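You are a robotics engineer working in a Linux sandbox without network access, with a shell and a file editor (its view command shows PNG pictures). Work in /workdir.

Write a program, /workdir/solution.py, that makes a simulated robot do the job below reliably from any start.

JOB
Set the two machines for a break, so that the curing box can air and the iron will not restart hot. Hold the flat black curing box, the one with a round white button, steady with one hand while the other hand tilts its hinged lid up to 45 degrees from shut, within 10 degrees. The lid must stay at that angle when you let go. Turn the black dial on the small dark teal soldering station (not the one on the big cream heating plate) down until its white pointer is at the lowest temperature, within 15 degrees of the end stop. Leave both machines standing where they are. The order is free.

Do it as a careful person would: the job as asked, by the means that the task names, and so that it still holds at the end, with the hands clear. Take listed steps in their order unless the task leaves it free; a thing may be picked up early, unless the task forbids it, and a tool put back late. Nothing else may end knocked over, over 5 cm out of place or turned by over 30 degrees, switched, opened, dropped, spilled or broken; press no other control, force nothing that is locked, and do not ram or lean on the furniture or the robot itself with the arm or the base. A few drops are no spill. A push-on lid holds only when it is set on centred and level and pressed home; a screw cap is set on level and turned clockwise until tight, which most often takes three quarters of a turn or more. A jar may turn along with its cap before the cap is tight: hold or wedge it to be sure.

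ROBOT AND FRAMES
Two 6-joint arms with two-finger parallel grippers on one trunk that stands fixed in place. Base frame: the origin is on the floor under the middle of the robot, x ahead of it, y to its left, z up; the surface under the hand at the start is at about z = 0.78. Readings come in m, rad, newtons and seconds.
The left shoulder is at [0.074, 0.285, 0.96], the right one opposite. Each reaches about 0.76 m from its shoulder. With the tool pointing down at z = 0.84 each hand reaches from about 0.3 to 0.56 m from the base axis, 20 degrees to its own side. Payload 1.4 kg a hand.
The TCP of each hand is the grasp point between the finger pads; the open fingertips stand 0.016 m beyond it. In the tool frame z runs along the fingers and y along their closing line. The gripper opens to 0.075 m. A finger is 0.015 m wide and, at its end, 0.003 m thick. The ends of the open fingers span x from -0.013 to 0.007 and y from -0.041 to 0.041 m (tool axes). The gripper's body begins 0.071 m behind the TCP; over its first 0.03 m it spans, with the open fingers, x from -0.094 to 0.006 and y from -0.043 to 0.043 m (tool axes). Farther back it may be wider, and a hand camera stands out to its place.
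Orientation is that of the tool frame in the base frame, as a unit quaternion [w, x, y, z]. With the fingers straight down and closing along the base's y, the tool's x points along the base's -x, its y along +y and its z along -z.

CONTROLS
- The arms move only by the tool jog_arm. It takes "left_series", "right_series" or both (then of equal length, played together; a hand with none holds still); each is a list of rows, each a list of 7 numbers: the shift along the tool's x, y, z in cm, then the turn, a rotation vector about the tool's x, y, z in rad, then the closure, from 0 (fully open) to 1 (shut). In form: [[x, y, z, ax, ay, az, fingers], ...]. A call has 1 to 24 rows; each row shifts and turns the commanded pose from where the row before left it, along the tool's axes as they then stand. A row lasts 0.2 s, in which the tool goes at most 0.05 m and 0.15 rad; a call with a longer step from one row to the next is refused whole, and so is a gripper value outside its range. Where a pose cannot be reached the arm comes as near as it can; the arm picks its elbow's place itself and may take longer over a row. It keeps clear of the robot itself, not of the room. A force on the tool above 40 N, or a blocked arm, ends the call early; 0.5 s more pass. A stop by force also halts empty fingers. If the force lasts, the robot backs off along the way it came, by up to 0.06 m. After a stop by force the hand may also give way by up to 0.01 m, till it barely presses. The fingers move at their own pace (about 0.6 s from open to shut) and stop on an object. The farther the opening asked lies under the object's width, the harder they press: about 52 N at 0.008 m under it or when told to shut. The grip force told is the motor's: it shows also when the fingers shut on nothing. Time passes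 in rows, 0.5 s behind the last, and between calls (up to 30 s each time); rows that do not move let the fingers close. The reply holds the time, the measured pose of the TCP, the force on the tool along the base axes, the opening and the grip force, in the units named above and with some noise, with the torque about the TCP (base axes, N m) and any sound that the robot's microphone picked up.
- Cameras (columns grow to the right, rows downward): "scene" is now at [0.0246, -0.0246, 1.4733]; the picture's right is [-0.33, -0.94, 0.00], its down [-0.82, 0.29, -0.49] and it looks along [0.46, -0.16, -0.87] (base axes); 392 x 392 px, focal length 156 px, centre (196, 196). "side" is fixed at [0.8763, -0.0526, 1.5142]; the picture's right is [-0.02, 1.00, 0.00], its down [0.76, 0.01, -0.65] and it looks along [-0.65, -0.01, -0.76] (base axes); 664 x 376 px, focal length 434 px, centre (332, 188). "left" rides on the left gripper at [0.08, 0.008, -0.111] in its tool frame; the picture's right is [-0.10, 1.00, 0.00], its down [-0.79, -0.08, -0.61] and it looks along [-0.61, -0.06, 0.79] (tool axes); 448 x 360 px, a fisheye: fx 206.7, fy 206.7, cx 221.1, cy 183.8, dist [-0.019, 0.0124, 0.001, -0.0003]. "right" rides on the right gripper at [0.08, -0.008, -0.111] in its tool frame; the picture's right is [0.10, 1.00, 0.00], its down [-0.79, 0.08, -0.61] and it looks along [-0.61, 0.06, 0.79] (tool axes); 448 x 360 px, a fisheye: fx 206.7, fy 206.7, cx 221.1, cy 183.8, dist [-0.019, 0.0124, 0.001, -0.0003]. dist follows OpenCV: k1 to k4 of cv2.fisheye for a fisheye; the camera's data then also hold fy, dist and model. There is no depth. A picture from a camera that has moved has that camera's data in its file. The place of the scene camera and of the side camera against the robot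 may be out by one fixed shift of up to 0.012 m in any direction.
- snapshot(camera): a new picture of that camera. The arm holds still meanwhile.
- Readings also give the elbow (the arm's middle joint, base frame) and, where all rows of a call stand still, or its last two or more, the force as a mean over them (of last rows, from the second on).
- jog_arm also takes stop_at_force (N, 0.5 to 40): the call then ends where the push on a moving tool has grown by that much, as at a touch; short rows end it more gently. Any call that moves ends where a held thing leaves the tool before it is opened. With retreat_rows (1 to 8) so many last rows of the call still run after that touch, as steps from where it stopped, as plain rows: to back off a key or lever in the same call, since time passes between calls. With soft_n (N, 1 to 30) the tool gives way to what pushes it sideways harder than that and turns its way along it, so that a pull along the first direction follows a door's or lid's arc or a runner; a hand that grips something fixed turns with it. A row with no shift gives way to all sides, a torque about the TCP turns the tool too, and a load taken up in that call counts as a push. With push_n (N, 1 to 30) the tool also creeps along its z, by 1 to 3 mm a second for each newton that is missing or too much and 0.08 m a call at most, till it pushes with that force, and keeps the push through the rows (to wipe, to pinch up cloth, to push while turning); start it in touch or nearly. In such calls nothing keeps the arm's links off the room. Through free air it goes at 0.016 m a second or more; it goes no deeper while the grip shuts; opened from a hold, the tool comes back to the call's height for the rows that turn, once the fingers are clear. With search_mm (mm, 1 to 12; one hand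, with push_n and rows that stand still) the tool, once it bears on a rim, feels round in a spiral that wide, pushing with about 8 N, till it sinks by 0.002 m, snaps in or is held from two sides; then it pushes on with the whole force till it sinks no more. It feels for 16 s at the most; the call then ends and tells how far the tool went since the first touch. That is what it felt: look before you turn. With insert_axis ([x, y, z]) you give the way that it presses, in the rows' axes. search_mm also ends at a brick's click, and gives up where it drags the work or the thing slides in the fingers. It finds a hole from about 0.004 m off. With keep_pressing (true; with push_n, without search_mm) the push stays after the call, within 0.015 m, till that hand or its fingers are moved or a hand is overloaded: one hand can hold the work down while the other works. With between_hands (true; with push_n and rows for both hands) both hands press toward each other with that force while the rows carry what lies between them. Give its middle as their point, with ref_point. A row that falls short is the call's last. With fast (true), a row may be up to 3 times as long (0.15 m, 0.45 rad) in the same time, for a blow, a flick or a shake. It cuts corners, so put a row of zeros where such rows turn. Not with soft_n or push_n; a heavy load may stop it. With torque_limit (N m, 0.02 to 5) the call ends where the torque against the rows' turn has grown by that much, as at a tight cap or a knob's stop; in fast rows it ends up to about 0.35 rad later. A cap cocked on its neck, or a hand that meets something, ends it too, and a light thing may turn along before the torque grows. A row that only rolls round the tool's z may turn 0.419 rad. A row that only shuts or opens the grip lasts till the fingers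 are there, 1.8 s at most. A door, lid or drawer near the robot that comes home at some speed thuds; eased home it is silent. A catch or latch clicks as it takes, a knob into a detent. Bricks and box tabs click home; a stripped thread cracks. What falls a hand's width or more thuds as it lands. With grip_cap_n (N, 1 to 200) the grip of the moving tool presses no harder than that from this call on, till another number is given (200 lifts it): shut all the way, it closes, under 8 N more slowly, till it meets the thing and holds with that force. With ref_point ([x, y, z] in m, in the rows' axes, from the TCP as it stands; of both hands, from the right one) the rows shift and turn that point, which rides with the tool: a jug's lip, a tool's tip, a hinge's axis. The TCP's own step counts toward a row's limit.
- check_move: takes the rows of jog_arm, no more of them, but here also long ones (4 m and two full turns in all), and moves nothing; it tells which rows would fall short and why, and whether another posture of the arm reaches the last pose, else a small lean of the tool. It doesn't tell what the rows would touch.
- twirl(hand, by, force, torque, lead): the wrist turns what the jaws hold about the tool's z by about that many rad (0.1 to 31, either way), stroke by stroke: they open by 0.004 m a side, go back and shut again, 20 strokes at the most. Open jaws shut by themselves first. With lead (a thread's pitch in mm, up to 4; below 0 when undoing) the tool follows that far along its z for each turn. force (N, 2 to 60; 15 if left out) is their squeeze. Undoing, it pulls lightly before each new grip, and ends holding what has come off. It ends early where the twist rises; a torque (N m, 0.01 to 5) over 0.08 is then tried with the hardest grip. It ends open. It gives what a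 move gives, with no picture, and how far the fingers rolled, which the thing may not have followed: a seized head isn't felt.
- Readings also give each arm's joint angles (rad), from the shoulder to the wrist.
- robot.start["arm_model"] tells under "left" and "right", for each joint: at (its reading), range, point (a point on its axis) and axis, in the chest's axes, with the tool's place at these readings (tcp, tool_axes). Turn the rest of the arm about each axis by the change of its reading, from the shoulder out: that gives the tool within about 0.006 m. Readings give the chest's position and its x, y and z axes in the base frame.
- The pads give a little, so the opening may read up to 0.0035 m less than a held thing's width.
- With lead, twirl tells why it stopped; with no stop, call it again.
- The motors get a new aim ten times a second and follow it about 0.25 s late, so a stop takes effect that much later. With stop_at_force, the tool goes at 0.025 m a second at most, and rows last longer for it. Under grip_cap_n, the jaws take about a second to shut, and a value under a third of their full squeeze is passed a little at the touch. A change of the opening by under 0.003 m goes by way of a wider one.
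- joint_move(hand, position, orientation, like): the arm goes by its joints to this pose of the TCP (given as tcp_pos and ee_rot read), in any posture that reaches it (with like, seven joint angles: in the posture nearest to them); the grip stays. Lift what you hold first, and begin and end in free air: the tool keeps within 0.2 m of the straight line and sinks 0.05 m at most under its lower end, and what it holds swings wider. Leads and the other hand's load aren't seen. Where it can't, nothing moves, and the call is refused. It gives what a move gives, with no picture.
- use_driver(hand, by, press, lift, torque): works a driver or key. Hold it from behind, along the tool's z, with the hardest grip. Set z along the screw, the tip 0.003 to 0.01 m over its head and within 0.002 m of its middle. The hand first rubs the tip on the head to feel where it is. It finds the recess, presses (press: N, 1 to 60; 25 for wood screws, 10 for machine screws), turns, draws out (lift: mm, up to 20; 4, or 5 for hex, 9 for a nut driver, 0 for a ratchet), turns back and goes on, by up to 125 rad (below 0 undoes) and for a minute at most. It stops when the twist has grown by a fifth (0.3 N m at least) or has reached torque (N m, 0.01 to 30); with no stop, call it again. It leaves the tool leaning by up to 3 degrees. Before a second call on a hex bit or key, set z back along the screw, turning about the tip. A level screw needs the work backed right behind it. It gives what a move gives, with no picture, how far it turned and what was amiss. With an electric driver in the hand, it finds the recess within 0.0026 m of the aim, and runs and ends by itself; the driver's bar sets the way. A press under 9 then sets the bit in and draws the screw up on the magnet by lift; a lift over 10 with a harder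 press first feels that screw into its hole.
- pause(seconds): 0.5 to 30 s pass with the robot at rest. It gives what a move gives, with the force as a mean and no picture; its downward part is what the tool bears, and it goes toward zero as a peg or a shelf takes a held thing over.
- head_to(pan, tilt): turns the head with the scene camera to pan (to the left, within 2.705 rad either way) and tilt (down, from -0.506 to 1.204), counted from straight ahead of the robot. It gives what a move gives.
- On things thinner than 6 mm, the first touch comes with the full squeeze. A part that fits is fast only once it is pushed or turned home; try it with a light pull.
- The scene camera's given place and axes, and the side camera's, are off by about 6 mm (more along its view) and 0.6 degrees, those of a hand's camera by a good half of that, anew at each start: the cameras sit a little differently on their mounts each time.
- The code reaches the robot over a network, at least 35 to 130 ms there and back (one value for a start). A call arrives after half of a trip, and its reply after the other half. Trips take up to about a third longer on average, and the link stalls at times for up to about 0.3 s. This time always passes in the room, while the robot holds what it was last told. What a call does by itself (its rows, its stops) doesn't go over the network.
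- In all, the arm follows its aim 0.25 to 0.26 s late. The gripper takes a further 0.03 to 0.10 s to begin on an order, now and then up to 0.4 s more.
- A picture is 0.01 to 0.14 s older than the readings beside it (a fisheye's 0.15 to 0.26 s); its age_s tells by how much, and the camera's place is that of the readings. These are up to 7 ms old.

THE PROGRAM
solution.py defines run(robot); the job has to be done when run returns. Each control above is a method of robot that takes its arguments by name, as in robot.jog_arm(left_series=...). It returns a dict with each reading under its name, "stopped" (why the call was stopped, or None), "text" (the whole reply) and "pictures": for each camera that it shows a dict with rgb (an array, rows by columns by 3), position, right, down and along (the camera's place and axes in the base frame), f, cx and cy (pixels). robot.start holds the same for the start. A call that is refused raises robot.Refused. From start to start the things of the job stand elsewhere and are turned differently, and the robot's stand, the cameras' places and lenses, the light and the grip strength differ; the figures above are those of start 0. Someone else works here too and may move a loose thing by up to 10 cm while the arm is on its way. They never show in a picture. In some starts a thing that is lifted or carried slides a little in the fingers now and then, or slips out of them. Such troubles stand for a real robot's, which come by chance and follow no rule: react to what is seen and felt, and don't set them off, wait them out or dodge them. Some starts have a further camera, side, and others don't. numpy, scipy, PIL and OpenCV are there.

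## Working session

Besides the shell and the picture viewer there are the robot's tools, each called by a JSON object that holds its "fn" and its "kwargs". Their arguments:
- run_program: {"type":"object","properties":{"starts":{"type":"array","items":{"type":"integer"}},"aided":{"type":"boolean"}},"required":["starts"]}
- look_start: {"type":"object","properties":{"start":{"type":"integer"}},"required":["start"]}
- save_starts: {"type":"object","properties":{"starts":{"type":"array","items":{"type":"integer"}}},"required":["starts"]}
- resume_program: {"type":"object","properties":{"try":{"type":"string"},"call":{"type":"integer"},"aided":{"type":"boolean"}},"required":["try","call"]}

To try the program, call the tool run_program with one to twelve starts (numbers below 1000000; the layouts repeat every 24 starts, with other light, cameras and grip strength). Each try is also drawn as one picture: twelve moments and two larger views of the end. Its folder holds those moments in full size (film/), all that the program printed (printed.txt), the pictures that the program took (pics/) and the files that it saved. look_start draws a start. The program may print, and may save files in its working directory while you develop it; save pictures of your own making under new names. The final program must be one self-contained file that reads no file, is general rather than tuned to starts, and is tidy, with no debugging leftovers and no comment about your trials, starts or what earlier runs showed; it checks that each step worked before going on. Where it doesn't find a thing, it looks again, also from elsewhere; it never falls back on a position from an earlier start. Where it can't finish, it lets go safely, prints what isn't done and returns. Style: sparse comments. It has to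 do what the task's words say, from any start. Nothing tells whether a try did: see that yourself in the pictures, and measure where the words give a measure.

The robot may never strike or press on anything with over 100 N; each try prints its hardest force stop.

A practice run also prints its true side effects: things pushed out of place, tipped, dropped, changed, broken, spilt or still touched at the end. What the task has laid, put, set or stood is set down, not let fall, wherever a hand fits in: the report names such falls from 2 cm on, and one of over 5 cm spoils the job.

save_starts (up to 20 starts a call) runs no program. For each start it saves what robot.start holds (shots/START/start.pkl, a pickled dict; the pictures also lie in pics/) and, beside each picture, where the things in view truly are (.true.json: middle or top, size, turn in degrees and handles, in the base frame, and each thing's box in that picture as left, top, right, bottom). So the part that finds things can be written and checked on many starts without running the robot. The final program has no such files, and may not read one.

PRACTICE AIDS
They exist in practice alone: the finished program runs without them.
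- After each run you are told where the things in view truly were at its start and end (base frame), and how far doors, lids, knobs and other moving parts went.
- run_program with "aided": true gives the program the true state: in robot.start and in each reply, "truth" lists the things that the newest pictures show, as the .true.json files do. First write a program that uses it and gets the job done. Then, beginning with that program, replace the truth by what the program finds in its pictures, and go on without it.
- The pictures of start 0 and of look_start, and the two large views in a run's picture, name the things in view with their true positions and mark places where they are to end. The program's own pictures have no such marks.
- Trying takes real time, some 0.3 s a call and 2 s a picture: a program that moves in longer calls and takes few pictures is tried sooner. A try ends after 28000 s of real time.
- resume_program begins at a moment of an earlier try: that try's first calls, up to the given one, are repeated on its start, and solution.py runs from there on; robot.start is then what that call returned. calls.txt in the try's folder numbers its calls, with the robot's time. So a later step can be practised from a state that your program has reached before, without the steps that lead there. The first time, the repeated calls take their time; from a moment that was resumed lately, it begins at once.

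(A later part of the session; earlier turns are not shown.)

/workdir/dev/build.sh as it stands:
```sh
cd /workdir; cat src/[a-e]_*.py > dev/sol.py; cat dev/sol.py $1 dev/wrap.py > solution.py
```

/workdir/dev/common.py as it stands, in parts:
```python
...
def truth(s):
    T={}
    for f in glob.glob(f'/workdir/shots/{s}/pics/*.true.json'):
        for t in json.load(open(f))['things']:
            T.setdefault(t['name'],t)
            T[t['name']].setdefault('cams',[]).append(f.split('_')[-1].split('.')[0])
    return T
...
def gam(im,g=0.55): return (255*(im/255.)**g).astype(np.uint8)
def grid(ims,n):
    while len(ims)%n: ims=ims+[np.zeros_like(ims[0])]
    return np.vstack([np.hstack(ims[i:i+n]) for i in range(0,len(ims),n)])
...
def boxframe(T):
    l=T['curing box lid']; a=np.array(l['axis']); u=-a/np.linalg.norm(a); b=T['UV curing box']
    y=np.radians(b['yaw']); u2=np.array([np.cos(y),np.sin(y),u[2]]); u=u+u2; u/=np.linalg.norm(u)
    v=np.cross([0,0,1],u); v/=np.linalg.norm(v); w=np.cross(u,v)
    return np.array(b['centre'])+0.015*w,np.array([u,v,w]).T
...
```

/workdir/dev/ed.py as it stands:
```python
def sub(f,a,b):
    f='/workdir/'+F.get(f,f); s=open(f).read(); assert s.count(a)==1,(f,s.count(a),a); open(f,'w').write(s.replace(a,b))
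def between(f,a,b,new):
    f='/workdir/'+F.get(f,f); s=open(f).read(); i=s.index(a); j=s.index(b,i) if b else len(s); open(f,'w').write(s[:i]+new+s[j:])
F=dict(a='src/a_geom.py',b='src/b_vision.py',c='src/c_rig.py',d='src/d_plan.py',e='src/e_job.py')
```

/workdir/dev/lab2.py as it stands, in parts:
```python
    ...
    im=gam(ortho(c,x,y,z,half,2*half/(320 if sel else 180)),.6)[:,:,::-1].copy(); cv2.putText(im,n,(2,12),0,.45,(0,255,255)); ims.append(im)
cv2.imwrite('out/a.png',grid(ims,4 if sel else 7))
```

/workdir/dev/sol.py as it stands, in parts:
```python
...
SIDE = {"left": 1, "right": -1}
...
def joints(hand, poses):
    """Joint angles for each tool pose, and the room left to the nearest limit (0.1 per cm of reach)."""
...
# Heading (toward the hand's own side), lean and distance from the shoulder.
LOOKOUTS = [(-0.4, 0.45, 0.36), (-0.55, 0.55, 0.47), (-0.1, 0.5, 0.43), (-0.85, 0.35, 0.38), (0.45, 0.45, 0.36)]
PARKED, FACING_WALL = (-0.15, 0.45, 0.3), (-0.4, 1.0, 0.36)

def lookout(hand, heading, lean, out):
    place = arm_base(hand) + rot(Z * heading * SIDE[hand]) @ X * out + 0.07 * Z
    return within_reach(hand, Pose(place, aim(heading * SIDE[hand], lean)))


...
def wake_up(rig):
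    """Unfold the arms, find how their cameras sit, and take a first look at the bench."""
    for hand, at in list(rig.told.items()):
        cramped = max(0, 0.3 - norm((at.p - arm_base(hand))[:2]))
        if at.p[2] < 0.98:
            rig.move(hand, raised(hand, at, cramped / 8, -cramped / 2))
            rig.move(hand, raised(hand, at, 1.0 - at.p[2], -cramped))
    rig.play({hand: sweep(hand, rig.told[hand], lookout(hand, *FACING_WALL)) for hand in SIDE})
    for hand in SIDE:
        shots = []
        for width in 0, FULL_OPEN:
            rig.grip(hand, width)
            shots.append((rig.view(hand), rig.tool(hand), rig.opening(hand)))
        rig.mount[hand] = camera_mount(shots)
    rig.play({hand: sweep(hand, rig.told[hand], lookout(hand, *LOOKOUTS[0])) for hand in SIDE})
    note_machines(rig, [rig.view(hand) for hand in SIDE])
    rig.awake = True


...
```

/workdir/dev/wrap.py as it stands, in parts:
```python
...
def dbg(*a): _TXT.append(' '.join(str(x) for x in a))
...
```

{"fn": "run_program", "kwargs": {"starts": [93,109], "aided": true}}

```text
start 93: the program ran to its end; ended at 150 s after 116 calls; force stops 0; side effects: warranty tag was pushed out of place; picture: runs/031_start93/film.png
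truly, at the start (base frame, m): UV curing box middle [0.538, -0.068, 0.799], turned -106.0 degrees; curing box lid middle [0.542, -0.051, 0.819], turned to -0.0 degrees (shut 0.0, open 100.0); temperature dial middle [0.614, 0.083, 0.839], turned to 70.0 degrees (shut 0.0, open 240.0); heating plate dial middle [0.355, -0.365, 0.836], turned to 0.0 degrees (shut 0.0, open 240.0); charging board middle [0.353, 0.414, 0.781], turned -28.0 degrees; white supply lead middle [0.401, 0.53, 0.844]; tan supply lead middle [0.415, 0.528, 0.845]; red supply lead middle [0.388, 0.54, 0.832]; beige supply lead middle [0.409, 0.538, 0.84]; loudspeaker module middle [0.396, 0.446, 0.785], turned -28.0 degrees; heating plate switch middle [0.358, -0.432, 0.827], turned to -12.0 degrees (shut -12.0, open 12.0); long rubber block middle [0.417, 0.375, 0.787], turned 0.0 degrees; copper heat spreader middle [0.388, 0.457, 0.78], turned -12.0 degrees; scorched rubber block middle [0.409, 0.345, 0.787], turned 0.0 degrees; blue phone mainboard middle [0.325, 0.27, 0.79], turned -73.0 degrees; phone back cover middle [0.398, 0.469, 0.784], turned -121.0 degrees
truly, at the end (base frame, m): UV curing box middle [0.539, -0.068, 0.799], turned -106.0 degrees; curing box lid middle [0.556, -0.055, 0.853], turned to 45.9 degrees (shut 0.0, open 100.0); temperature dial middle [0.614, 0.083, 0.839], turned to -0.0 degrees (shut 0.0, open 240.0); heating plate dial middle [0.355, -0.365, 0.836], turned to 0.0 degrees (shut 0.0, open 240.0); blue phone mainboard middle [0.325, 0.27, 0.79], turned -73.0 degrees; red soldering pad middle [0.372, 0.22, 0.785], turned -92.0 degrees; key flex strip middle [0.408, 0.203, 0.788], turned -42.0 degrees; tweezers arm middle [0.411, 0.173, 0.793], turned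 to -0.0 degrees (shut 0.0, open 5.0); tin heat shield middle [0.392, 0.173, 0.788], turned -90.0 degrees; silicone work mat middle [0.414, 0.234, 0.784], turned -92.0 degrees; curved tweezers middle [0.413, 0.182, 0.792], turned -55.0 degrees; earpiece speaker middle [0.457, 0.256, 0.789], turned -66.0 degrees; soldering iron middle [0.321, 0.153, 0.795], turned -101.0 degrees; white earbud middle [0.47, 0.269, 0.791], turned -102.0 degrees; scorched rubber block middle [0.409, 0.345, 0.787], turned 0.0 degrees; heating plate switch middle [0.358, -0.432, 0.827], turned to -12.0 degrees (shut -12.0, open 12.0)
truly, parts that move: curing box lid turns from 0 (shut) to 100 (open) degrees: -0 at the start, -0 to 46.1 on the way, 45.9 at the end; temperature dial turns from 0 (shut) to 240 (open) degrees: 70 at the start, -0 to 70 on the way, -0 at the end; heating plate dial turns from 0 (shut) to 240 (open) degrees: 0 at the start, 0 to 0 on the way, 0 at the end; heating plate switch turns from -12 (shut) to 12 (open) degrees: -12 at the start, -12 to -12 on the way, -12 at the end; tweezers arm turns from 0 (shut) to 5 (open) degrees: -0 at the start, -0 to -0 on the way, -0 at the end; curing box button slides from 0 (shut) to 2 (open) mm: -0 at the start, -0 to -0 on the way, -0 at the end; soldering station switch turns from -12 (shut) to 12 (open) degrees: -12 at the start, -12 to -12 on the way, -12 at the end; right mat lid turns from 0 (shut) to 130 (open) degrees: -0 at the start, -0 to -0 on the way, -0 at the end

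start 109: the program ran to its end; ended at 180 s after 142 calls; force stops 0; side effects: none; picture: runs/031_start109/film.png
truly, at the start (base frame, m): UV curing box middle [0.357, 0.335, 0.799], turned -87.0 degrees; curing box lid middle [0.355, 0.352, 0.819], turned to -0.0 degrees (shut 0.0, open 100.0); temperature dial middle [0.305, 0.492, 0.839], turned to 70.0 degrees (shut 0.0, open 240.0); paper warranty label middle [0.294, 0.322, 0.781], its own corners [[0.307, 0.34, 0.782], [0.301, 0.3, 0.781], [0.282, 0.303, 0.781], [0.287, 0.343, 0.782]], 100% lying open; soldering iron cord middle [0.299, 0.335, 0.785]; spare part pack middle [0.239, 0.371, 0.782], turned 45.0 degrees; curing box button middle [0.343, 0.271, 0.815], slid to -0.0 (shut 0.0, open 0.002); small black phone middle [0.16, 0.279, 0.784], turned -42.0 degrees; flat file middle [0.155, 0.358, 0.788], turned -39.0 degrees; wide rubber offcut middle [0.139, 0.34, 0.785], turned 45.0 degrees; red precision screwdriver middle [0.181, 0.377, 0.793], turned -52.0 degrees; right mat lid middle [0.217, 0.412, 0.787], turned to -0.0 degrees (shut 0.0, open 130.0); middle mat lid middle [0.193, 0.439, 0.787], turned to -0.0 degrees (shut 0.0, open 130.0); SIM card holder middle [0.165, 0.432, 0.783], turned -57.0 degrees; soldering station switch middle [0.335, 0.45, 0.83], turned to -12.0 degrees (shut -12.0, open 12.0); small lithium cell middle [0.124, 0.428, 0.789], turned -95.0 degrees
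truly, at the end (base frame, m): UV curing box middle [0.357, 0.334, 0.799], turned -86.0 degrees; curing box lid middle [0.368, 0.353, 0.851], turned to 44.0 degrees (shut 0.0, open 100.0); temperature dial middle [0.305, 0.492, 0.839], turned to 0.0 degrees (shut 0.0, open 240.0); curing box button middle [0.343, 0.271, 0.814], slid to -0.0 (shut 0.0, open 0.002); fan rotor middle [0.506, 0.25, 0.847], turned to -0.0 degrees (shut 0.0, open 360.0); fume fan middle [0.495, 0.24, 0.842], turned -45.0 degrees; soldering iron cord middle [0.299, 0.336, 0.785]; paper warranty label middle [0.243, 0.313, 0.781], its own corners [[0.264, 0.32, 0.78], [0.225, 0.325, 0.78], [0.222, 0.305, 0.78], [0.262, 0.3, 0.78]], 100% lying open; fume fan switch middle [0.503, 0.198, 0.796], turned to -12.0 degrees (shut -12.0, open 12.0); soldering station switch middle [0.335, 0.45, 0.83], turned to -12.0 degrees (shut -12.0, open 12.0); curing box cord middle [0.463, 0.359, 0.792]; motors drawer middle [0.515, -0.407, 0.844], slid to 0.0 (shut 0.0, open 0.11); spare part pack middle [0.239, 0.371, 0.782], turned 45.0 degrees; earbuds drawer middle [0.437, -0.484, 0.844], slid to 0.0 (shut 0.0, open 0.11); small black phone middle [0.16, 0.279, 0.784], turned -42.0 degrees; heating plate switch middle [0.488, -0.053, 0.827], turned to -12.0 degrees (shut -12.0, open 12.0)
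truly, parts that move: curing box lid turns from 0 (shut) to 100 (open) degrees: -0 at the start, -0 to 44.4 on the way, 44 at the end; temperature dial turns from 0 (shut) to 240 (open) degrees: 70 at the start, -0 to 70 on the way, 0 at the end; curing box button slides from 0 (shut) to 2 (open) mm: -0 at the start, -0 to -0 on the way, -0 at the end; right mat lid turns from 0 (shut) to 130 (open) degrees: -0 at the start, -0 to -0 on the way, -0 at the end; middle mat lid turns from 0 (shut) to 130 (open) degrees: -0 at the start, -0 to -0 on the way, -0 at the end; soldering station switch turns from -12 (shut) to 12 (open) degrees: -12 at the start, -12 to -12 on the way, -12 at the end; fan rotor turns from 0 (shut) to 360 (open) degrees: -0 at the start, -0 to -0 on the way, -0 at the end; earbuds drawer slides from 0 (shut) to 110 (open) mm: 0 at the start, 0 to 0 on the way, 0 at the end
```

```bash
cd /workdir/dev; grep -v '^#' ../runs/031_start109/dbg.txt | head -40 | cut -c1-170; echo; sed -n '/read_dial/,/read_dial/p' ../runs/031_start93/dbg.txt | head -32 | cut -c1-170; python - <<'E'
from common import *
ims=[]
for n in '023_left 032_left 046_left 061_left 075_left 090_left'.split():
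    im=gam(cv2.imread(f'../runs/028_start109/pics/{n}.png'),.65); cv2.putText(im,n,(2,12),0,.45,(0,255,255)); ims.append(im)
for n in '039_left 045_left 051_left'.split():
    im=gam(cv2.imread(f'../runs/028_start93/pics/{n}.png'),.65)[60:300,70:369]; im=cv2.resize(im,(448,360)); cv2.putText(im,n,(2,12),0,.45,(0,255,255)); ims.append(im)
cv2.imwrite('out/a.png',grid(ims,3))
E
```

```text
   camera_mount 0.1s (array([ 3.4,  1.7, -8.1]), array([ 0.31, -0.24,  0.19]))
   camera_mount 0.1s (array([-1. , -0. ,  6.7]), array([-0.82, -0.21, -0.29]))
   detect 1.4s ('curing box', array([0.357, 0.248, 0.821]), 52, 0.37)
   detect 1.6s ('curing box', array([0.361, 0.347, 0.803]), -85, 0.61)
   detect 0.4s ('soldering station', array([0.52 , 0.259, 0.797]), -91, 0.29)
   detect 0.5s ('soldering station', array([0.311, 0.503, 0.815]), -46, 0.46)
   detect 0.2s ('fume fan', array([0.508, 0.25 , 0.785]), -45, 0.72)
   detect 0.3s ('fume fan', array([0.507, 0.26 , 0.77 ]), -46, 0.63)
   detect 1.6s ('curing box', array([0.36 , 0.242, 0.828]), 58, 0.37)
   detect 1.6s ('curing box', array([0.358, 0.341, 0.805]), -85, 0.6)
   detect 0.4s ('soldering station', array([0.524, 0.26 , 0.794]), -93, 0.29)
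   detect 0.5s ('soldering station', array([0.309, 0.506, 0.814]), -45, 0.44)
   detect 0.2s ('fume fan', array([0.507, 0.25 , 0.786]), -45, 0.71)
   detect 0.4s ('fume fan', array([0.506, 0.263, 0.769]), -46, 0.6)
   detect 1.5s ('curing box', array([ 0.48 , -0.006,  0.812]), -45, 0.35)
   detect 1.7s ('curing box', array([0.359, 0.349, 0.806]), -87, 0.66)
   detect 0.3s ('soldering station', array([0.444, 0.019, 0.859]), -44, 0.27)
   detect 0.6s ('soldering station', array([0.309, 0.501, 0.821]), -47, 0.49)
   detect 0.2s ('fume fan', array([ 0.495, -0.011,  0.818]), -48, 0.33)
   detect 0.4s ('fume fan', array([0.503, 0.259, 0.774]), -46, 0.7)
  #53 SEE l soldering station 0.76 [0.305 0.505 0.821] d [-3.6  2.2 -7.4] [1.8 0.1 2.6] ang 0.0 tcp [ 1.1  7.2 73. ]
   inspect 0.8s [('curi', array([0.365, 0.348]), -87, 0.73), ('fume', array([0.501, 0.252]), -44, 0.68), ('sold', array([0.31 , 0.508]), -45, 0.76)]
   read_dial 0.0s 74.0
   plan_dial 0.2s [15.    48.636 72.   ]
   staging_pose 0.3s [0.    0.    0.025]
  #57 SEE l soldering station 0.77 [0.304 0.504 0.821] d [-6.  -4.6 -6.9] [0.9 0.7 0.1] ang 0.0 tcp [ 0.5  9.4 61.7]
  #60 SEE l soldering station 0.78 [0.304 0.502 0.823] d [-0.5 -1.7  1.8] [ 0.2  0.4 -0.1] ang 0.0 tcp [ 1.2  1.9 27.6]
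  #63 SEE l soldering station 0.75 [0.304 0.501 0.823] d [ 0.1 -1.1  0.4] [-0.2  0.  -0.3] ang 0.0 tcp [0.3 3.6 8.7]
   staging_pose 0.4s [0.    0.    0.025]
  #75 SEE l soldering station 0.77 [0.304 0.505 0.821] d [-6.4 -3.6 -7.3] [1.5 0.4 0.1] ang 0.0 tcp [-1.7 11.5 72.3]
   inspect 1.0s [('curi', array([0.364, 0.349]), -87, 0.73), ('fume', array([0.5  , 0.252]), -44, 0.67), ('sold', array([0.31 , 0.509]), -45, 0.77)]
   read_dial 0.0s -2.0
  #82 SEE l curing box 0.75 [0.362 0.348 0.807] d [-2.6 -1.2 -6.5] [ 0.8  0.2 -0.7] ang -1.0 tcp [ -2.1   1.4 137. ]
   inspect 1.0s [('curi', array([0.362, 0.348]), -87, 0.75), ('fume', array([0.499, 0.25 ]), -43, 0.6), ('sold', array([0.306, 0.507]), -46, 0.79)]
   read_lid 0.4s (-0.7, 0.75)
   plan_lid 12.3s ['right', array([2.688, 0.746, 1.587, 0.064, 0.014]), array([ 1.263,  0.809, -1.694, -0.011])]
   staging_pose 0.4s [ 0.    -0.025  0.025]
  #90 SEE r curing box 0.62 [0.363 0.349 0.814] d [1.4 1.6 1.1] [ 0.4  0.4 -0.6] ang 0.0 tcp [91.1 14.1 62.2]
  #93 SEE r curing box 0.54 [0.362 0.35  0.815] d [-1.4  0.5  0.7] [ 0.2 -0.4 -0. ] ang 0.0 tcp [63.5 16.1 33.1]
  #96 SEE r curing box 0.53 [0.361 0.349 0.816] d [-0.8 -0.6  0.8] [ 0.   0.  -0.2] ang 0.0 tcp [61.6 16.6 17.4]

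   read_dial 0.0s 74.0
   plan_dial 0.1s [39.    31.784 72.   ]
   staging_pose 0.3s [0.    0.    0.025]
#29 t=33.6 l n=6 [0.615 0.085 0.896] err [-0.2 -2.   5.3] [-0.  -0.4  0.3] F [-11.4, 2.3, -1.8] w 0.0496 
  #31 SEE l soldering station 0.74 [0.616 0.087 0.825] d [-1.1  5.5 -3.4] [ 2.4  1.7 -0.6] ang 0.0 tcp [ 8.8  1.7 66.9]
#32 t=36.6 l n=5 [0.615 0.092 0.862] err [-1.8 -3.5  5.2] [-0.5 -0.1 -0.1] F [-11.3, 2.4, -0.5] w 0.0496 
  #34 SEE l soldering station 0.66 [0.617 0.086 0.824] d [ 1.  -0.9 -0.3] [-0.2 -0.4 -0.4] ang 0.0 tcp [ 3.2  0.5 32.2]
#35 t=39.2 l n=3 [0.618 0.092 0.847] err [-1.5 -3.5  6.8] [-0.3 -0.1  0.1] F [8.3, -2.3, 0.7] w 0.0496 
#36 t=40.2 l n=2 [0.614 0.091 0.828] err [ 2.1 -2.5 12.7] [-0.5 -1.2 -0.1] F [-2.3, 0.2, 2.6] w 0.0496 
#37 t=41.0 l n=1 [0.615 0.088 0.847] err [-1.   1.8 -5.6] [-0.2  0.4  0. ] F [-9.1, 1.8, -1.8] w 0.0498 
  #39 SEE l soldering station 0.58 [0.612 0.086 0.828] d [-5.   0.1  3.3] [-1.9  1.3 -3.6] ang 0.0 tcp [4.2 6.1 3.4]
#40 t=43.3 l n=2 [0.611 0.092 0.842] err [ 0.1 -1.9  5.5] [-0.3 -0.7  0.1] F [-4.2, 0.5, 0.8] w 0.0496 
  #42 SEE l soldering station 0.54 [0.615 0.087 0.825] d [ 3.1  1.2 -2.1] [ 0.4 -0.4  1.8] ang 0.0 tcp [ 4.9 -0.4 10.7]
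#43 t=47.3 l n=1 [0.611 0.092 0.842] err [-0.3 -0.6  1.4] [ 0.2 -0.4  0.1] F [-7.0, 1.1, -0.3] w 0.0231 
#44 t=51.5 l n=18 [0.608 0.083 0.842] err [-3.6 -2.6  6.6] [-1.   0.7 -1.1] F [3.7, -1.5, 2.5] w 0.0231 
#45 t=52.5 l n=1 [0.608 0.083 0.842] err [-2.  -1.3  4.8] [-0.3  0.4 -0.6] F [-5.4, 2.5, 0.5] w 0.0503 
#46 t=53.7 l n=3 [0.604 0.08  0.888] err [ -1.7   0.1 -12.4] [0.4 0.9 0. ] F [-4.4, 0.7, -2.3] w 0.0503 
   staging_pose 0.2s [0.    0.    0.025]
#47 t=54.9 l n=2 [0.604 0.08  0.913] err [ 0.7  0.4 -5.4] [0.1 0.1 0.1] F [7.8, -4.7, 0.5] w 0.0503 
#49 t=57.7 l n=10 [0.357 0.255 1.03 ] err [ 2.8 -1.2  1. ] [ 0.2 -0.4  0. ] F [1.7, -1.9, 1.6] w 0.0503 
#51 t=60.8 l n=11 [0.617 0.082 0.903] err [-5.9  3.2  2.9] [0.2 0.5 0.2] F [-11.6, 4.4, -1.9] w 0.0503 
#52 t=61.8 l n=1 [0.617 0.082 0.903] err [-3.9  2.3  3.4] [0.  0.3 0.1] F [-7.4, 2.9, -0.9] w 0.075 
  #54 SEE l soldering station 0.75 [0.615 0.082 0.824] d [-1.3  0.6 -3.7] [ 2.4 -0.5  0.3] ang 0.0 tcp [-1.4  5.4 70.7]
   inspect 0.9s [('curi', array([ 0.544, -0.074]), -106, 0.62), ('sold', array([0.617, 0.082]), -89, 0.75), ('fume', array([ 0.573, -0.234]), -88, 0.53)]
   read_dial 0.0s 2.0
```

View /workdir/dev/out/a.png

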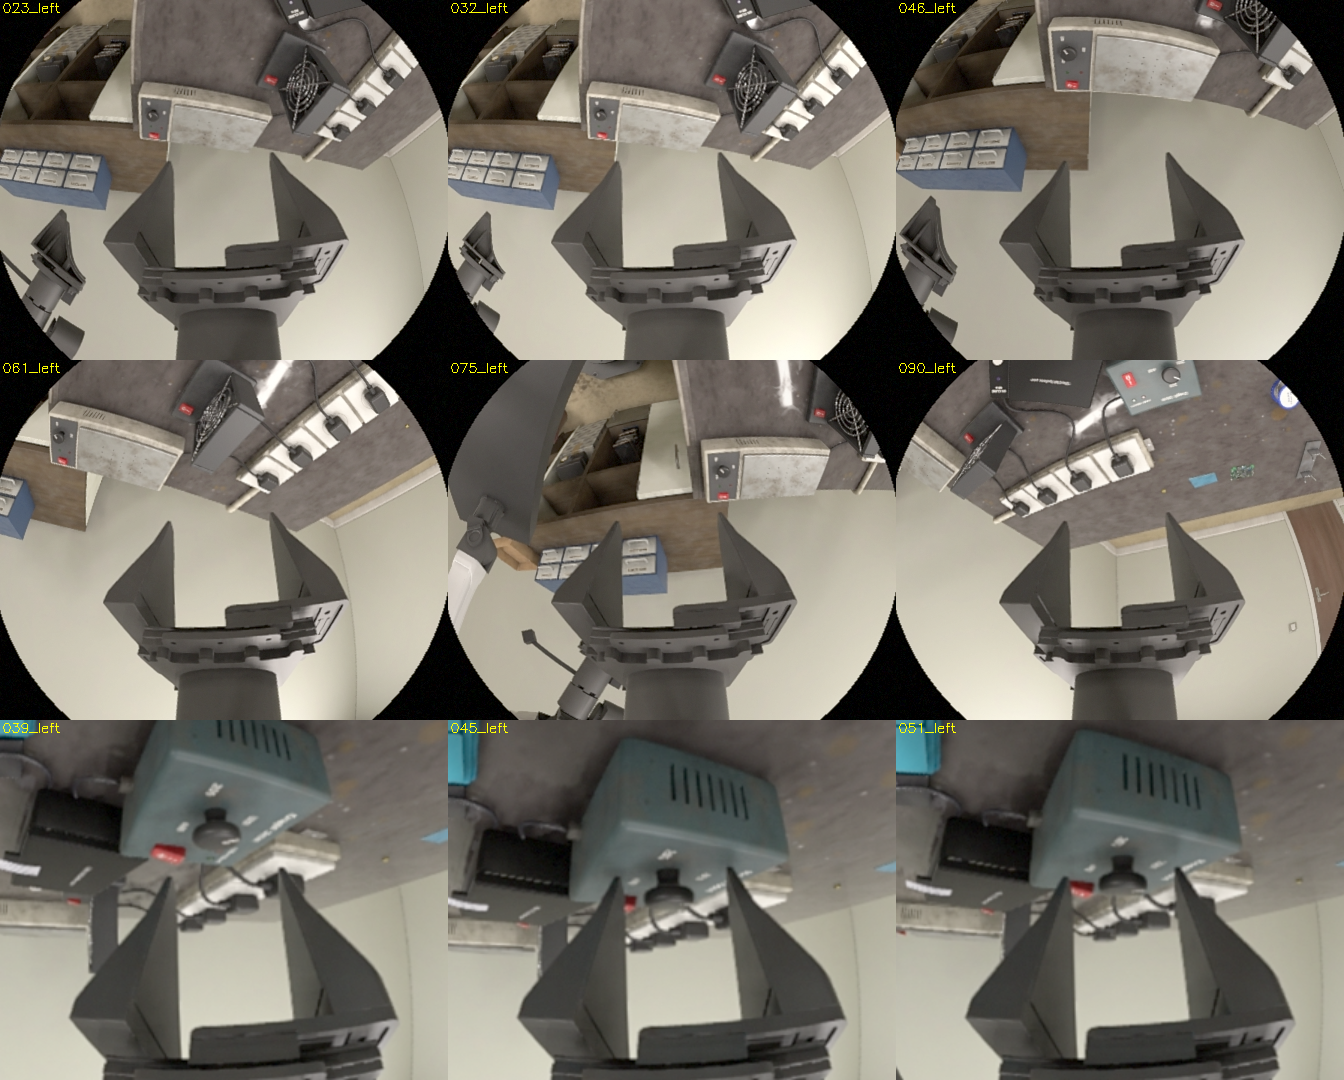

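```bash
cd /workdir/dev; python - <<'E'
import glob,re,numpy as np
np.set_printoptions(precision=1,suppress=True,linewidth=170)
rows=[]
for f in sorted(glob.glob('../runs/0[123]*/dbg.txt')):
    if int(f.split('/')[2][:3])<13: continue
    L=open(f).read().split('\n'); k=[i for i,l in enumerate(L) if 'plan_dial' in l]
    for i in k:
        lean=float(re.findall(r'\[ *([\d.]+)',L[i])[0]); S=[]; w=None
        for l in L[i+1:]:
            if 'SEE' in l:
                v=[np.fromstring(x,sep=' ') for x in re.findall(r'\[([^\]]*)\]',l)]; S.append((float(re.findall(r'station ([\d.]+)',l)[0]),*v))
            m=re.findall(r' w ([\d.]+)',l)
            if m and float(m[0])<.04: w=float(m[0]); break
            if 'SETBACK' in l: break
        low=[s for s in S if s[4][2]<18]
        if low: rows.append((lean,f.split('/')[2],len(low),low[0][0],low[0][2],w))
        else: rows.append((lean,f.split('/')[2],0,0,np.zeros(3),w))
for lean in sorted({r[0] for r in rows}):
    R=[r for r in rows if r[0]==lean]; d=np.array([r[4] for r in R])
    print(lean,len(R),'sights %.1f'%np.mean([r[2] for r in R]),'sup %.2f'%np.mean([r[3] for r in R]),'mean',d.mean(0),'rms',np.sqrt((d**2).mean(0)),'max',np.abs(d).max(0),'w',sorted({round(1000*(r[5] or 0)) for r in R}))
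E
```

```text
15.0 2 sights 1.0 sup 0.77 mean [-0.2 -0.7  0.9] rms [0.4 0.8 1.1] max [0.6 1.1 1.5] w [24]
21.0 3 sights 1.7 sup 0.71 mean [-0.8 -0.5  0.8] rms [1.  0.7 1.5] max [1.7 1.1 1.9] w [23, 24]
24.0 6 sights 1.3 sup 0.69 mean [-1.1  1.3  1.7] rms [1.5 1.5 2. ] max [2.6 2.6 3.1] w [23, 24]
33.0 4 sights 1.5 sup 0.62 mean [-2.2  1.4  1.1] rms [2.5 2.6 2. ] max [4.2 4.8 3.9] w [0, 23, 24]
36.0 2 sights 1.5 sup 0.62 mean [-2.8  1.9  0.6] rms [3.6 3.  2.5] max [5.  4.2 3. ] w [0, 23]
39.0 11 sights 1.5 sup 0.60 mean [-2.4  1.7  1.2] rms [2.8 2.5 2. ] max [5.  5.8 3.3] w [0, 23, 24]
42.0 10 sights 1.5 sup 0.57 mean [-1.8  1.9  0.4] rms [2.2 2.8 1.4] max [3.5 5.1 3.4] w [0, 23, 24]
45.0 6 sights 1.0 sup 0.14 mean [ 0.3 -0.4  0.2] rms [1.  0.7 0.7] max [2.4 1.4 1.6] w [23, 24]
48.0 3 sights 0.0 sup 0.00 mean [0. 0. 0.] rms [0. 0. 0.] max [0. 0. 0.] w [0, 24]
51.0 1 sights 1.0 sup 0.54 mean [-0.7  2.5 -1.3] rms [0.7 2.5 1.3] max [0.7 2.5 1.3] w [23]
```

```bash
cd /workdir/dev; python - <<'E'
import glob,re,numpy as np
for f in sorted(glob.glob('../runs/0[123]*/dbg.txt')):
    if int(f.split('/')[2][:3])<13: continue
    L=open(f).read().split('\n'); k=[i for i,l in enumerate(L) if 'plan_dial' in l]
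    for i in k:
        lean=float(re.findall(r'\[ *([\d.]+)',L[i])[0]); S=[]; w=None; why=''
        for l in L[i+1:]:
            if 'SEE' in l: S.append(re.findall(r'station ([\d.]+)',l)[0]+' '+re.sub(' +',' ',l.split('tcp ')[1]))
            m=re.findall(r' w ([\d.]+)',l)
            if m and float(m[0])<.04: w=float(m[0]); break
            if 'SETBACK' in l: why=l; break
        if lean>=33: print(f.split('/')[2],lean,w,why,' | '.join(S[1:]))
E
```

```text
013_start30 51.0 0.0232  0.59 [ 5.6 4.1 28.4] | 0.54 [ 4.5 3.3 11.8]
013_start32 39.0 0.0236  0.63 [ 4.5 3.7 29.2] | 0.53 [4.9 2.8 7.7]
013_start50 42.0 0.0229  0.65 [ 3.8 6. 28.2] | 0.64 [4.4 5.6 9.4] | 0.61 [5.7 1.2 7.5] | 0.62 [ 2.8 1.9 10.7]
014_start34 39.0 0.0237  0.62 [ 5.8 2.6 24.7] | 0.59 [3.9 3.4 4.2] | 0.54 [4.2 4.9 9.1]
014_start36 45.0 0.0234  0.57 [ 3.2 2.1 34.1] | 0.44 [2. 0.4 6.6] | 0.37 [7.6 3. 7.3] | 0.40 [ 4.1 -0.8 5.8] | 0.50 [-2.6 1. 13.8] | 0.44 [ 2.8 -1.4 7.3]
014_start38 39.0 0.0234  0.68 [ 6.4 2. 26.7] | 0.56 [3.7 3.3 7. ] | 0.60 [3.8 0.4 9.7]
014_start39 33.0 0.0236  0.64 [ 3.1 4.6 33.9] | 0.64 [ 3.9 3.3 10.5]
014_start74 39.0 0.0233  0.68 [ 4.8 3.3 32.1] | 0.58 [ 4. 4.1 11.5]
020_start41 48.0 None SETBACK lost sight of the soldering station 0.50 [ 3.8 -2.6 29.7]
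020_start41 45.0 0.023  0.48 [10.7 3.5 31.4] | 0.50 [ 2.1 0.6 27.8] | 0.37 [ 3.4 1.7 13.8]
020_start43 39.0 0.0236  0.81 [ 4.6 4.1 31. ] | 0.76 [ 3.3 2.2 14.1]
020_start46 42.0 0.0229  0.66 [ 5.9 3. 27.5] | 0.63 [ 5.5 4.6 12.5]
020_start53 42.0 0.0235  0.57 [ 2.3 1.3 30.4] | 0.52 [8.7 5.6 9.7] | 0.53 [ 3.7 1.6 11.1]
021_start48 45.0 0.0235  0.62 [ 5.1 3.4 33.4]
021_start49 45.0 0.0232  0.54 [ 6.7 5.7 32. ]
021_start52 42.0 0.0235  0.63 [ 7. 1.8 28.8] | 0.59 [ 6.3 3. 12.3]
021_start54 48.0 0.0235  0.71 [ 1.8 4.2 37.3]
021_start56 39.0 None SETBACK a move ended early (stopped in row 1 (left hand): the held thing left the tool; the commanded pose is now the measured one) 0.66 [ 5.4 0.8 30.6] | 0.54 [7.4 4.6 9. ] | 0.54 [ 2.4 3. 12.4]
021_start56 42.0 0.0001  0.66 [ 3.2 1.1 35.3] | 0.60 [7.2 5.5 9. ] | 0.60 [ 2.6 1.5 13.2]
021_start56 45.0 0.0237  0.61 [11.7 5.2 24.2] | 0.66 [ 3.4 0.8 33.3]
021_start58 42.0 0.0  0.57 [ 6.1 3.7 28.4] | 0.55 [ 6.9 4.7 12. ] | 0.55 [ 2.9 1.7 11.1]
021_start58 42.0 0.0228  0.61 [ 6.8 3. 33.4] | 0.55 [ 4.8 4.4 13.3]
021_start58 36.0 0.0232  0.67 [ 5.9 4.9 24.1] | 0.69 [ 1.1 3.6 30.6] | 0.66 [ 4.2 2.6 14.7]
021_start58 39.0 0.0237  0.66 [ 6.4 4.1 23.3] | 0.65 [ 0.6 1. 29.7] | 0.60 [ 2.5 4.4 11.8]
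021_start60 45.0 0.0231  0.49 [ 1.6 0.9 32.8]
021_start62 42.0 0.0233  0.55 [ 8.7 2.2 29. ] | 0.51 [ 5.6 2.7 11.4]
021_start63 33.0 0.0003  0.64 [ 4.7 2.9 29.8] | 0.65 [ 3.3 3.8 12.2]
021_start63 36.0 None SETBACK a move ended early (stopped in row 1 (left hand): the held thing left the tool; the commanded pose is now the measured one) 0.67 [-2. -2. 33.4] | 0.59 [8.5 5.1 9.7] | 0.64 [ 4.8 1.9 13.9]
021_start63 33.0 0.0234  0.64 [ 3.5 2.8 29.5] | 0.63 [ 4.8 2.9 11.1]
021_start65 48.0 0.0235  0.54 [ 4.4 -1.3 34.4]
024_start56 39.0 0.023  0.68 [ 4.4 2.1 31.2] | 0.57 [9. 5.7 4. ] | 0.62 [2.6 1. 9.4]
024_start58 42.0 0.0238  0.62 [ 6.4 5. 28. ] | 0.59 [4. 3.5 7.9]
024_start60 42.0 0.0233  0.61 [ 8.9 1.3 33.2] | 0.55 [5.3 2.1 9.8]
024_start63 33.0 0.0235  0.63 [ 9. 6.3 21.2] | 0.69 [ 1.3 0.7 41.3] | 0.65 [ 2.2 1.6 30.7] | 0.56 [7.4 6.2 3.7] | 0.63 [ 3. 0.6 13.8] | 0.59 [3.8 2.2 6.9]
026_start70 39.0 0.0234  0.66 [ 6.8 5. 25.3] | 0.70 [ 4. 1.9 32.5] | 0.65 [1.7 4.7 8.6]
026_start76 39.0 0.0233  0.76 [ 3.5 1.4 29.1] | 0.62 [6.5 7.1 4.7] | 0.60 [6.6 2.5 8.1]
031_start93 39.0 0.0231  0.66 [ 3.2 0.5 32.2] | 0.58 [4.2 6.1 3.4] | 0.54 [ 4.9 -0.4 10.7]
```

```bash
cd /workdir/dev; cat > lab3.py <<'E'
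from show import *
for d in sys.argv[1:]:
    print(d); print(open(f'/workdir/runs/{d}/printed.txt').read()[:500])
    try: L=pickle.load(open(f'/workdir/runs/{d}/log.pkl','rb'))
    except Exception: continue
    k=-1; last=None; o,R=boxframe(truth(int(d.split('start')[1])%24))
    for name,kw,r in L:
        if r is None: continue
        k+=1
        T={t['name']:t for t in r.get('truth') or []}
        if name=='snapshot':
            l=T.get('paper warranty label'); a=T.get('curing box lid',{}).get('now')
            s=l and ' '.join('%d,%d,%d'%tuple(c) for c in 1000*(np.array(l['own_corners'])-o)@R)
            if (s and s!=last) or a: print(' ',k,kw['camera'][:2],s,a)
            last=s or last
E
python lab3.py 010_start45 011_start45 012_start45 016_start85 017_start85 031_start93 031_start109
```

```text
010_start45
[ 1.216  0.953  1.336 -0.025] 0.002328283983589939
the fingers did not get under the lid's tab

  24 ri -25,-27,8 -22,-66,5 -2,-66,6 -4,-26,8 -0.0
  41 le -17,-24,10 -24,-64,7 -4,-66,6 1,-28,9 -0.0
  50 le -22,-19,10 -24,-59,8 -4,-61,7 -2,-21,9 -0.0
  53 le -13,-19,10 -24,-57,8 -6,-63,7 6,-25,9 -0.0
011_start45
lost sight of the curing box

  24 ri -25,-27,8 -22,-66,5 -2,-66,6 -4,-26,8 -0.0
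  40 le -28,-28,10 -18,-67,7 1,-62,7 -8,-24,10 -0.0
  43 le -28,-28,11 -18,-67,7 1,-62,8 -8,-24,10 -0.0
012_start45Traceback (most recent call last):
  File "/workdir/dev/lab3.py", line 3, in <module>
    print(d); print(open(f'/workdir/runs/{d}/printed.txt').read()[:500])
                    ~~~~^^^^^^^^^^^^^^^^^^^^^^^^^^^^^^^^^^
FileNotFoundError: [Errno 2] No such file or directory: '/workdir/runs/012_start45/printed.txt'
```

```bash
cd /workdir/dev; sed -i "s|print(d); print(open.*|print(d); [print(open(f).read()[:600]) for f in glob.glob(f'/workdir/runs/{d}/printed.txt')]|" lab3.py; python lab3.py 012_start45 016_start85 017_start85 031_start93 031_start109; sed -n '/^def say/,/^# ====/p' ../runs/018_start45/solution.py | head -60
```

```text
012_start45
016_start85
(0, 0, 0) every row is in reach
(4, 0, 0) every row is in reach
(1, 0, 0) every row is in reach
(0, 0, 4)  no clear posture reaches the last pose from here; it does with the tool turned by [-0.192, 0.07, -0.157] rad about the base axes)
(4, 0, -1) every row is in reach
(4, 0, 1) every row is in reach
(0, 4, 0) every row is in reach
(0, -4, 0)  no clear posture reaches the last pose from here; it does with the tool turned by [-0.384, 0.14, -0.314] rad about the base axes)
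(10, 0, 10)  row 1 (row 1: the arm would meet the robot's body; short by 0.14 m and 0.0 rad; another posture of the arm reac
017_start85

  8 le -8,-56,7 30,-57,6 31,-37,9 -8,-36,10 -0.0
  80 le -7,-56,8 32,-57,7 32,-37,9 -7,-37,10 -0.0
  83 le -7,-56,8 32,-57,7 32,-37,10 -7,-37,10 -0.0
  86 le -7,-56,8 32,-57,7 32,-37,10 -6,-37,10 -0.0
  92 le -5,-52,29 34,-52,26 34,-32,25 -5,-32,28 9.9
  95 le 12,65,-31 42,90,-26 55,76,-25 24,49,-30 30.8
  98 le None 41.1
  101 le None 45.6
  115 le None 46.3
031_start93

  27 le -25,-27,8 -22,-66,5 -2,-66,6 -4,-26,8 -0.0
  54 le -25,-27,8 -22,-67,5 -2,-66,6 -4,-26,8 -0.0
  79 le -24,-27,9 -22,-67,6 -2,-66,6 -4,-26,9 -0.0
  82 le -24,-26,9 -23,-66,6 -3,-66,6 -4,-26,9 -0.0
  85 le -24,-26,9 -23,-66,6 -4,-65,6 -4,-26,9 -0.0
  88 le 0,-1,9 -22,-33,9 -5,-45,9 15,-12,8 -0.0
  91 le -29,-5,20 -17,31,12 -35,38,11 -49,1,19 11.6
  94 le None 34.0
  97 le None 41.3
  100 le None 46.1
  114 ri None 45.9
031_start109

  8 le -7,-49,-32 31,-57,-33 27,-76,-33 -11,-69,-32 -0.0
  90 ri 9,-93,-34 2,-132,-34 22,-136,-34 29,-96,-34 -0.0
  117 le 9,-93,-34 2,-132,-34 22,-136,-34 29,-96,-34 14.8
  120 le 9,-93,-34 2,-132,-34 22,-136,-34 29,-96,-34 33.7
  123 le 9,-93,-34 2,-132,-34 22,-136,-34 29,-96,-34 41.1
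  126 le 9,-93,-34 2,-132,-34 22,-136,-34 29,-96,-34 44.1
  140 le 9,-93,-34 2,-132,-34 22,-136,-34 29,-96,-34 44.1
def say(rig, hand, tag):
    c = tl(rig.robot.snapshot(camera=hand)); print(tag, None if c is None else ' '.join('%d,%d,%d' % tuple(p) for p in 1000 * c)); return c
def run(robot):
    rig = Rig(robot); hand = 'left'
    box = find(rig, BOX); inspect(rig, box, [hand], 0.14); box = rig.things[BOX]
    c = say(rig, hand, 'start')
    if c is None: c = say(rig, 'right', 'start')
    m = c.mean(0); y = min(m[1] + .012, c[:, 1].max() - .004)
    at = hold_pose(np.array([bearing(hand, box.pose.p) - box.pose.yaw, .45, 0, m[0], y])).shifted(.009 * Z)
    rig.grip(hand, 0)
    box = approach(rig, hand, BOX, at.shifted(0.03 * Z))
    box = steer(rig, hand, box, at.shifted(0.012 * Z), np.array([0.003, 0.003, 0.006]))
    rig.settle(hand, box.pose @ at.shifted(0.002 * Z)); say(rig, hand, 'near')
    t = rig.told[hand].shifted(-.003 * Z)
    rig.play({hand: [pressing(hand, t, -f * Z) for f in np.linspace(0, 2.5, 5)]}); say(rig, hand, 'pressed')
    for k in range(5):
        rig.move(hand, rig.told[hand].shifted(-.01 * box.pose.R[:, 1]), .002)
        say(rig, hand, (1000 * box.pose.into(rig.tool(hand).out(TIP))).round())
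    rig.move(hand, rig.told[hand].shifted(.05 * Z)); say(rig, hand, 'up')
    clear_hands(rig); say(rig, hand, 'end'); say(rig, 'right', 'end')


# ======== development wrapper
```

```bash
cd /workdir/dev; python - <<'E'
from ed import *
sub('c',"LOOKOUTS = [(-0.4, 0.45, 0.36), (-0.55, 0.55, 0.47), (-0.1, 0.5, 0.43), (-0.85, 0.35, 0.38), (0.45, 0.45, 0.36)]\nPARKED, FACING_WALL = (-0.15, 0.45, 0.3), (-0.4, 1.0, 0.36)",
"PARKED, FACING_WALL, OVERVIEW = (-0.15, 0.45, 0.3), (-0.4, 1.0, 0.36), (-0.4, 0.45, 0.36)\nLOOKOUTS = [(0.4, 0.25, 0.32), (-0.55, 0.55, 0.47), (-0.1, 0.5, 0.43), (-0.85, 0.35, 0.38), OVERVIEW]")
sub('c',"lookout(hand, *LOOKOUTS[0])","lookout(hand, *OVERVIEW)")
E
cd ..; bash dev/build.sh; cat src/[a-e]_*.py > dev/sol.py; cd dev; python -c "
from sol import *
for h in SIDE:
  for l in LOOKOUTS: print(h,l,joints(h,[lookout(h,*l)])[1].round(2), lookout(h,*l).p.round(2))"
cat >> ../solution.py <<'E'

_w = wake_up
def wake_up(rig):
    _w(rig); rig.things.clear()
E
```

```text
left (0.4, 0.25, 0.32) [0.24] [0.35 0.42 1.03]
left (-0.55, 0.55, 0.47) [0.44] [0.46 0.05 1.03]
left (-0.1, 0.5, 0.43) [0.49] [0.49 0.26 1.03]
left (-0.85, 0.35, 0.38) [0.32] [0.31 0.01 1.03]
left (-0.4, 0.45, 0.36) [0.48] [0.39 0.16 1.03]
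right (0.4, 0.25, 0.32) [0.24] [ 0.35 -0.42  1.03]
right (-0.55, 0.55, 0.47) [0.44] [ 0.46 -0.05  1.03]
right (-0.1, 0.5, 0.43) [0.49] [ 0.49 -0.26  1.03]
right (-0.85, 0.35, 0.38) [0.32] [ 0.31 -0.01  1.03]
right (-0.4, 0.45, 0.36) [0.48] [ 0.39 -0.16  1.03]
```

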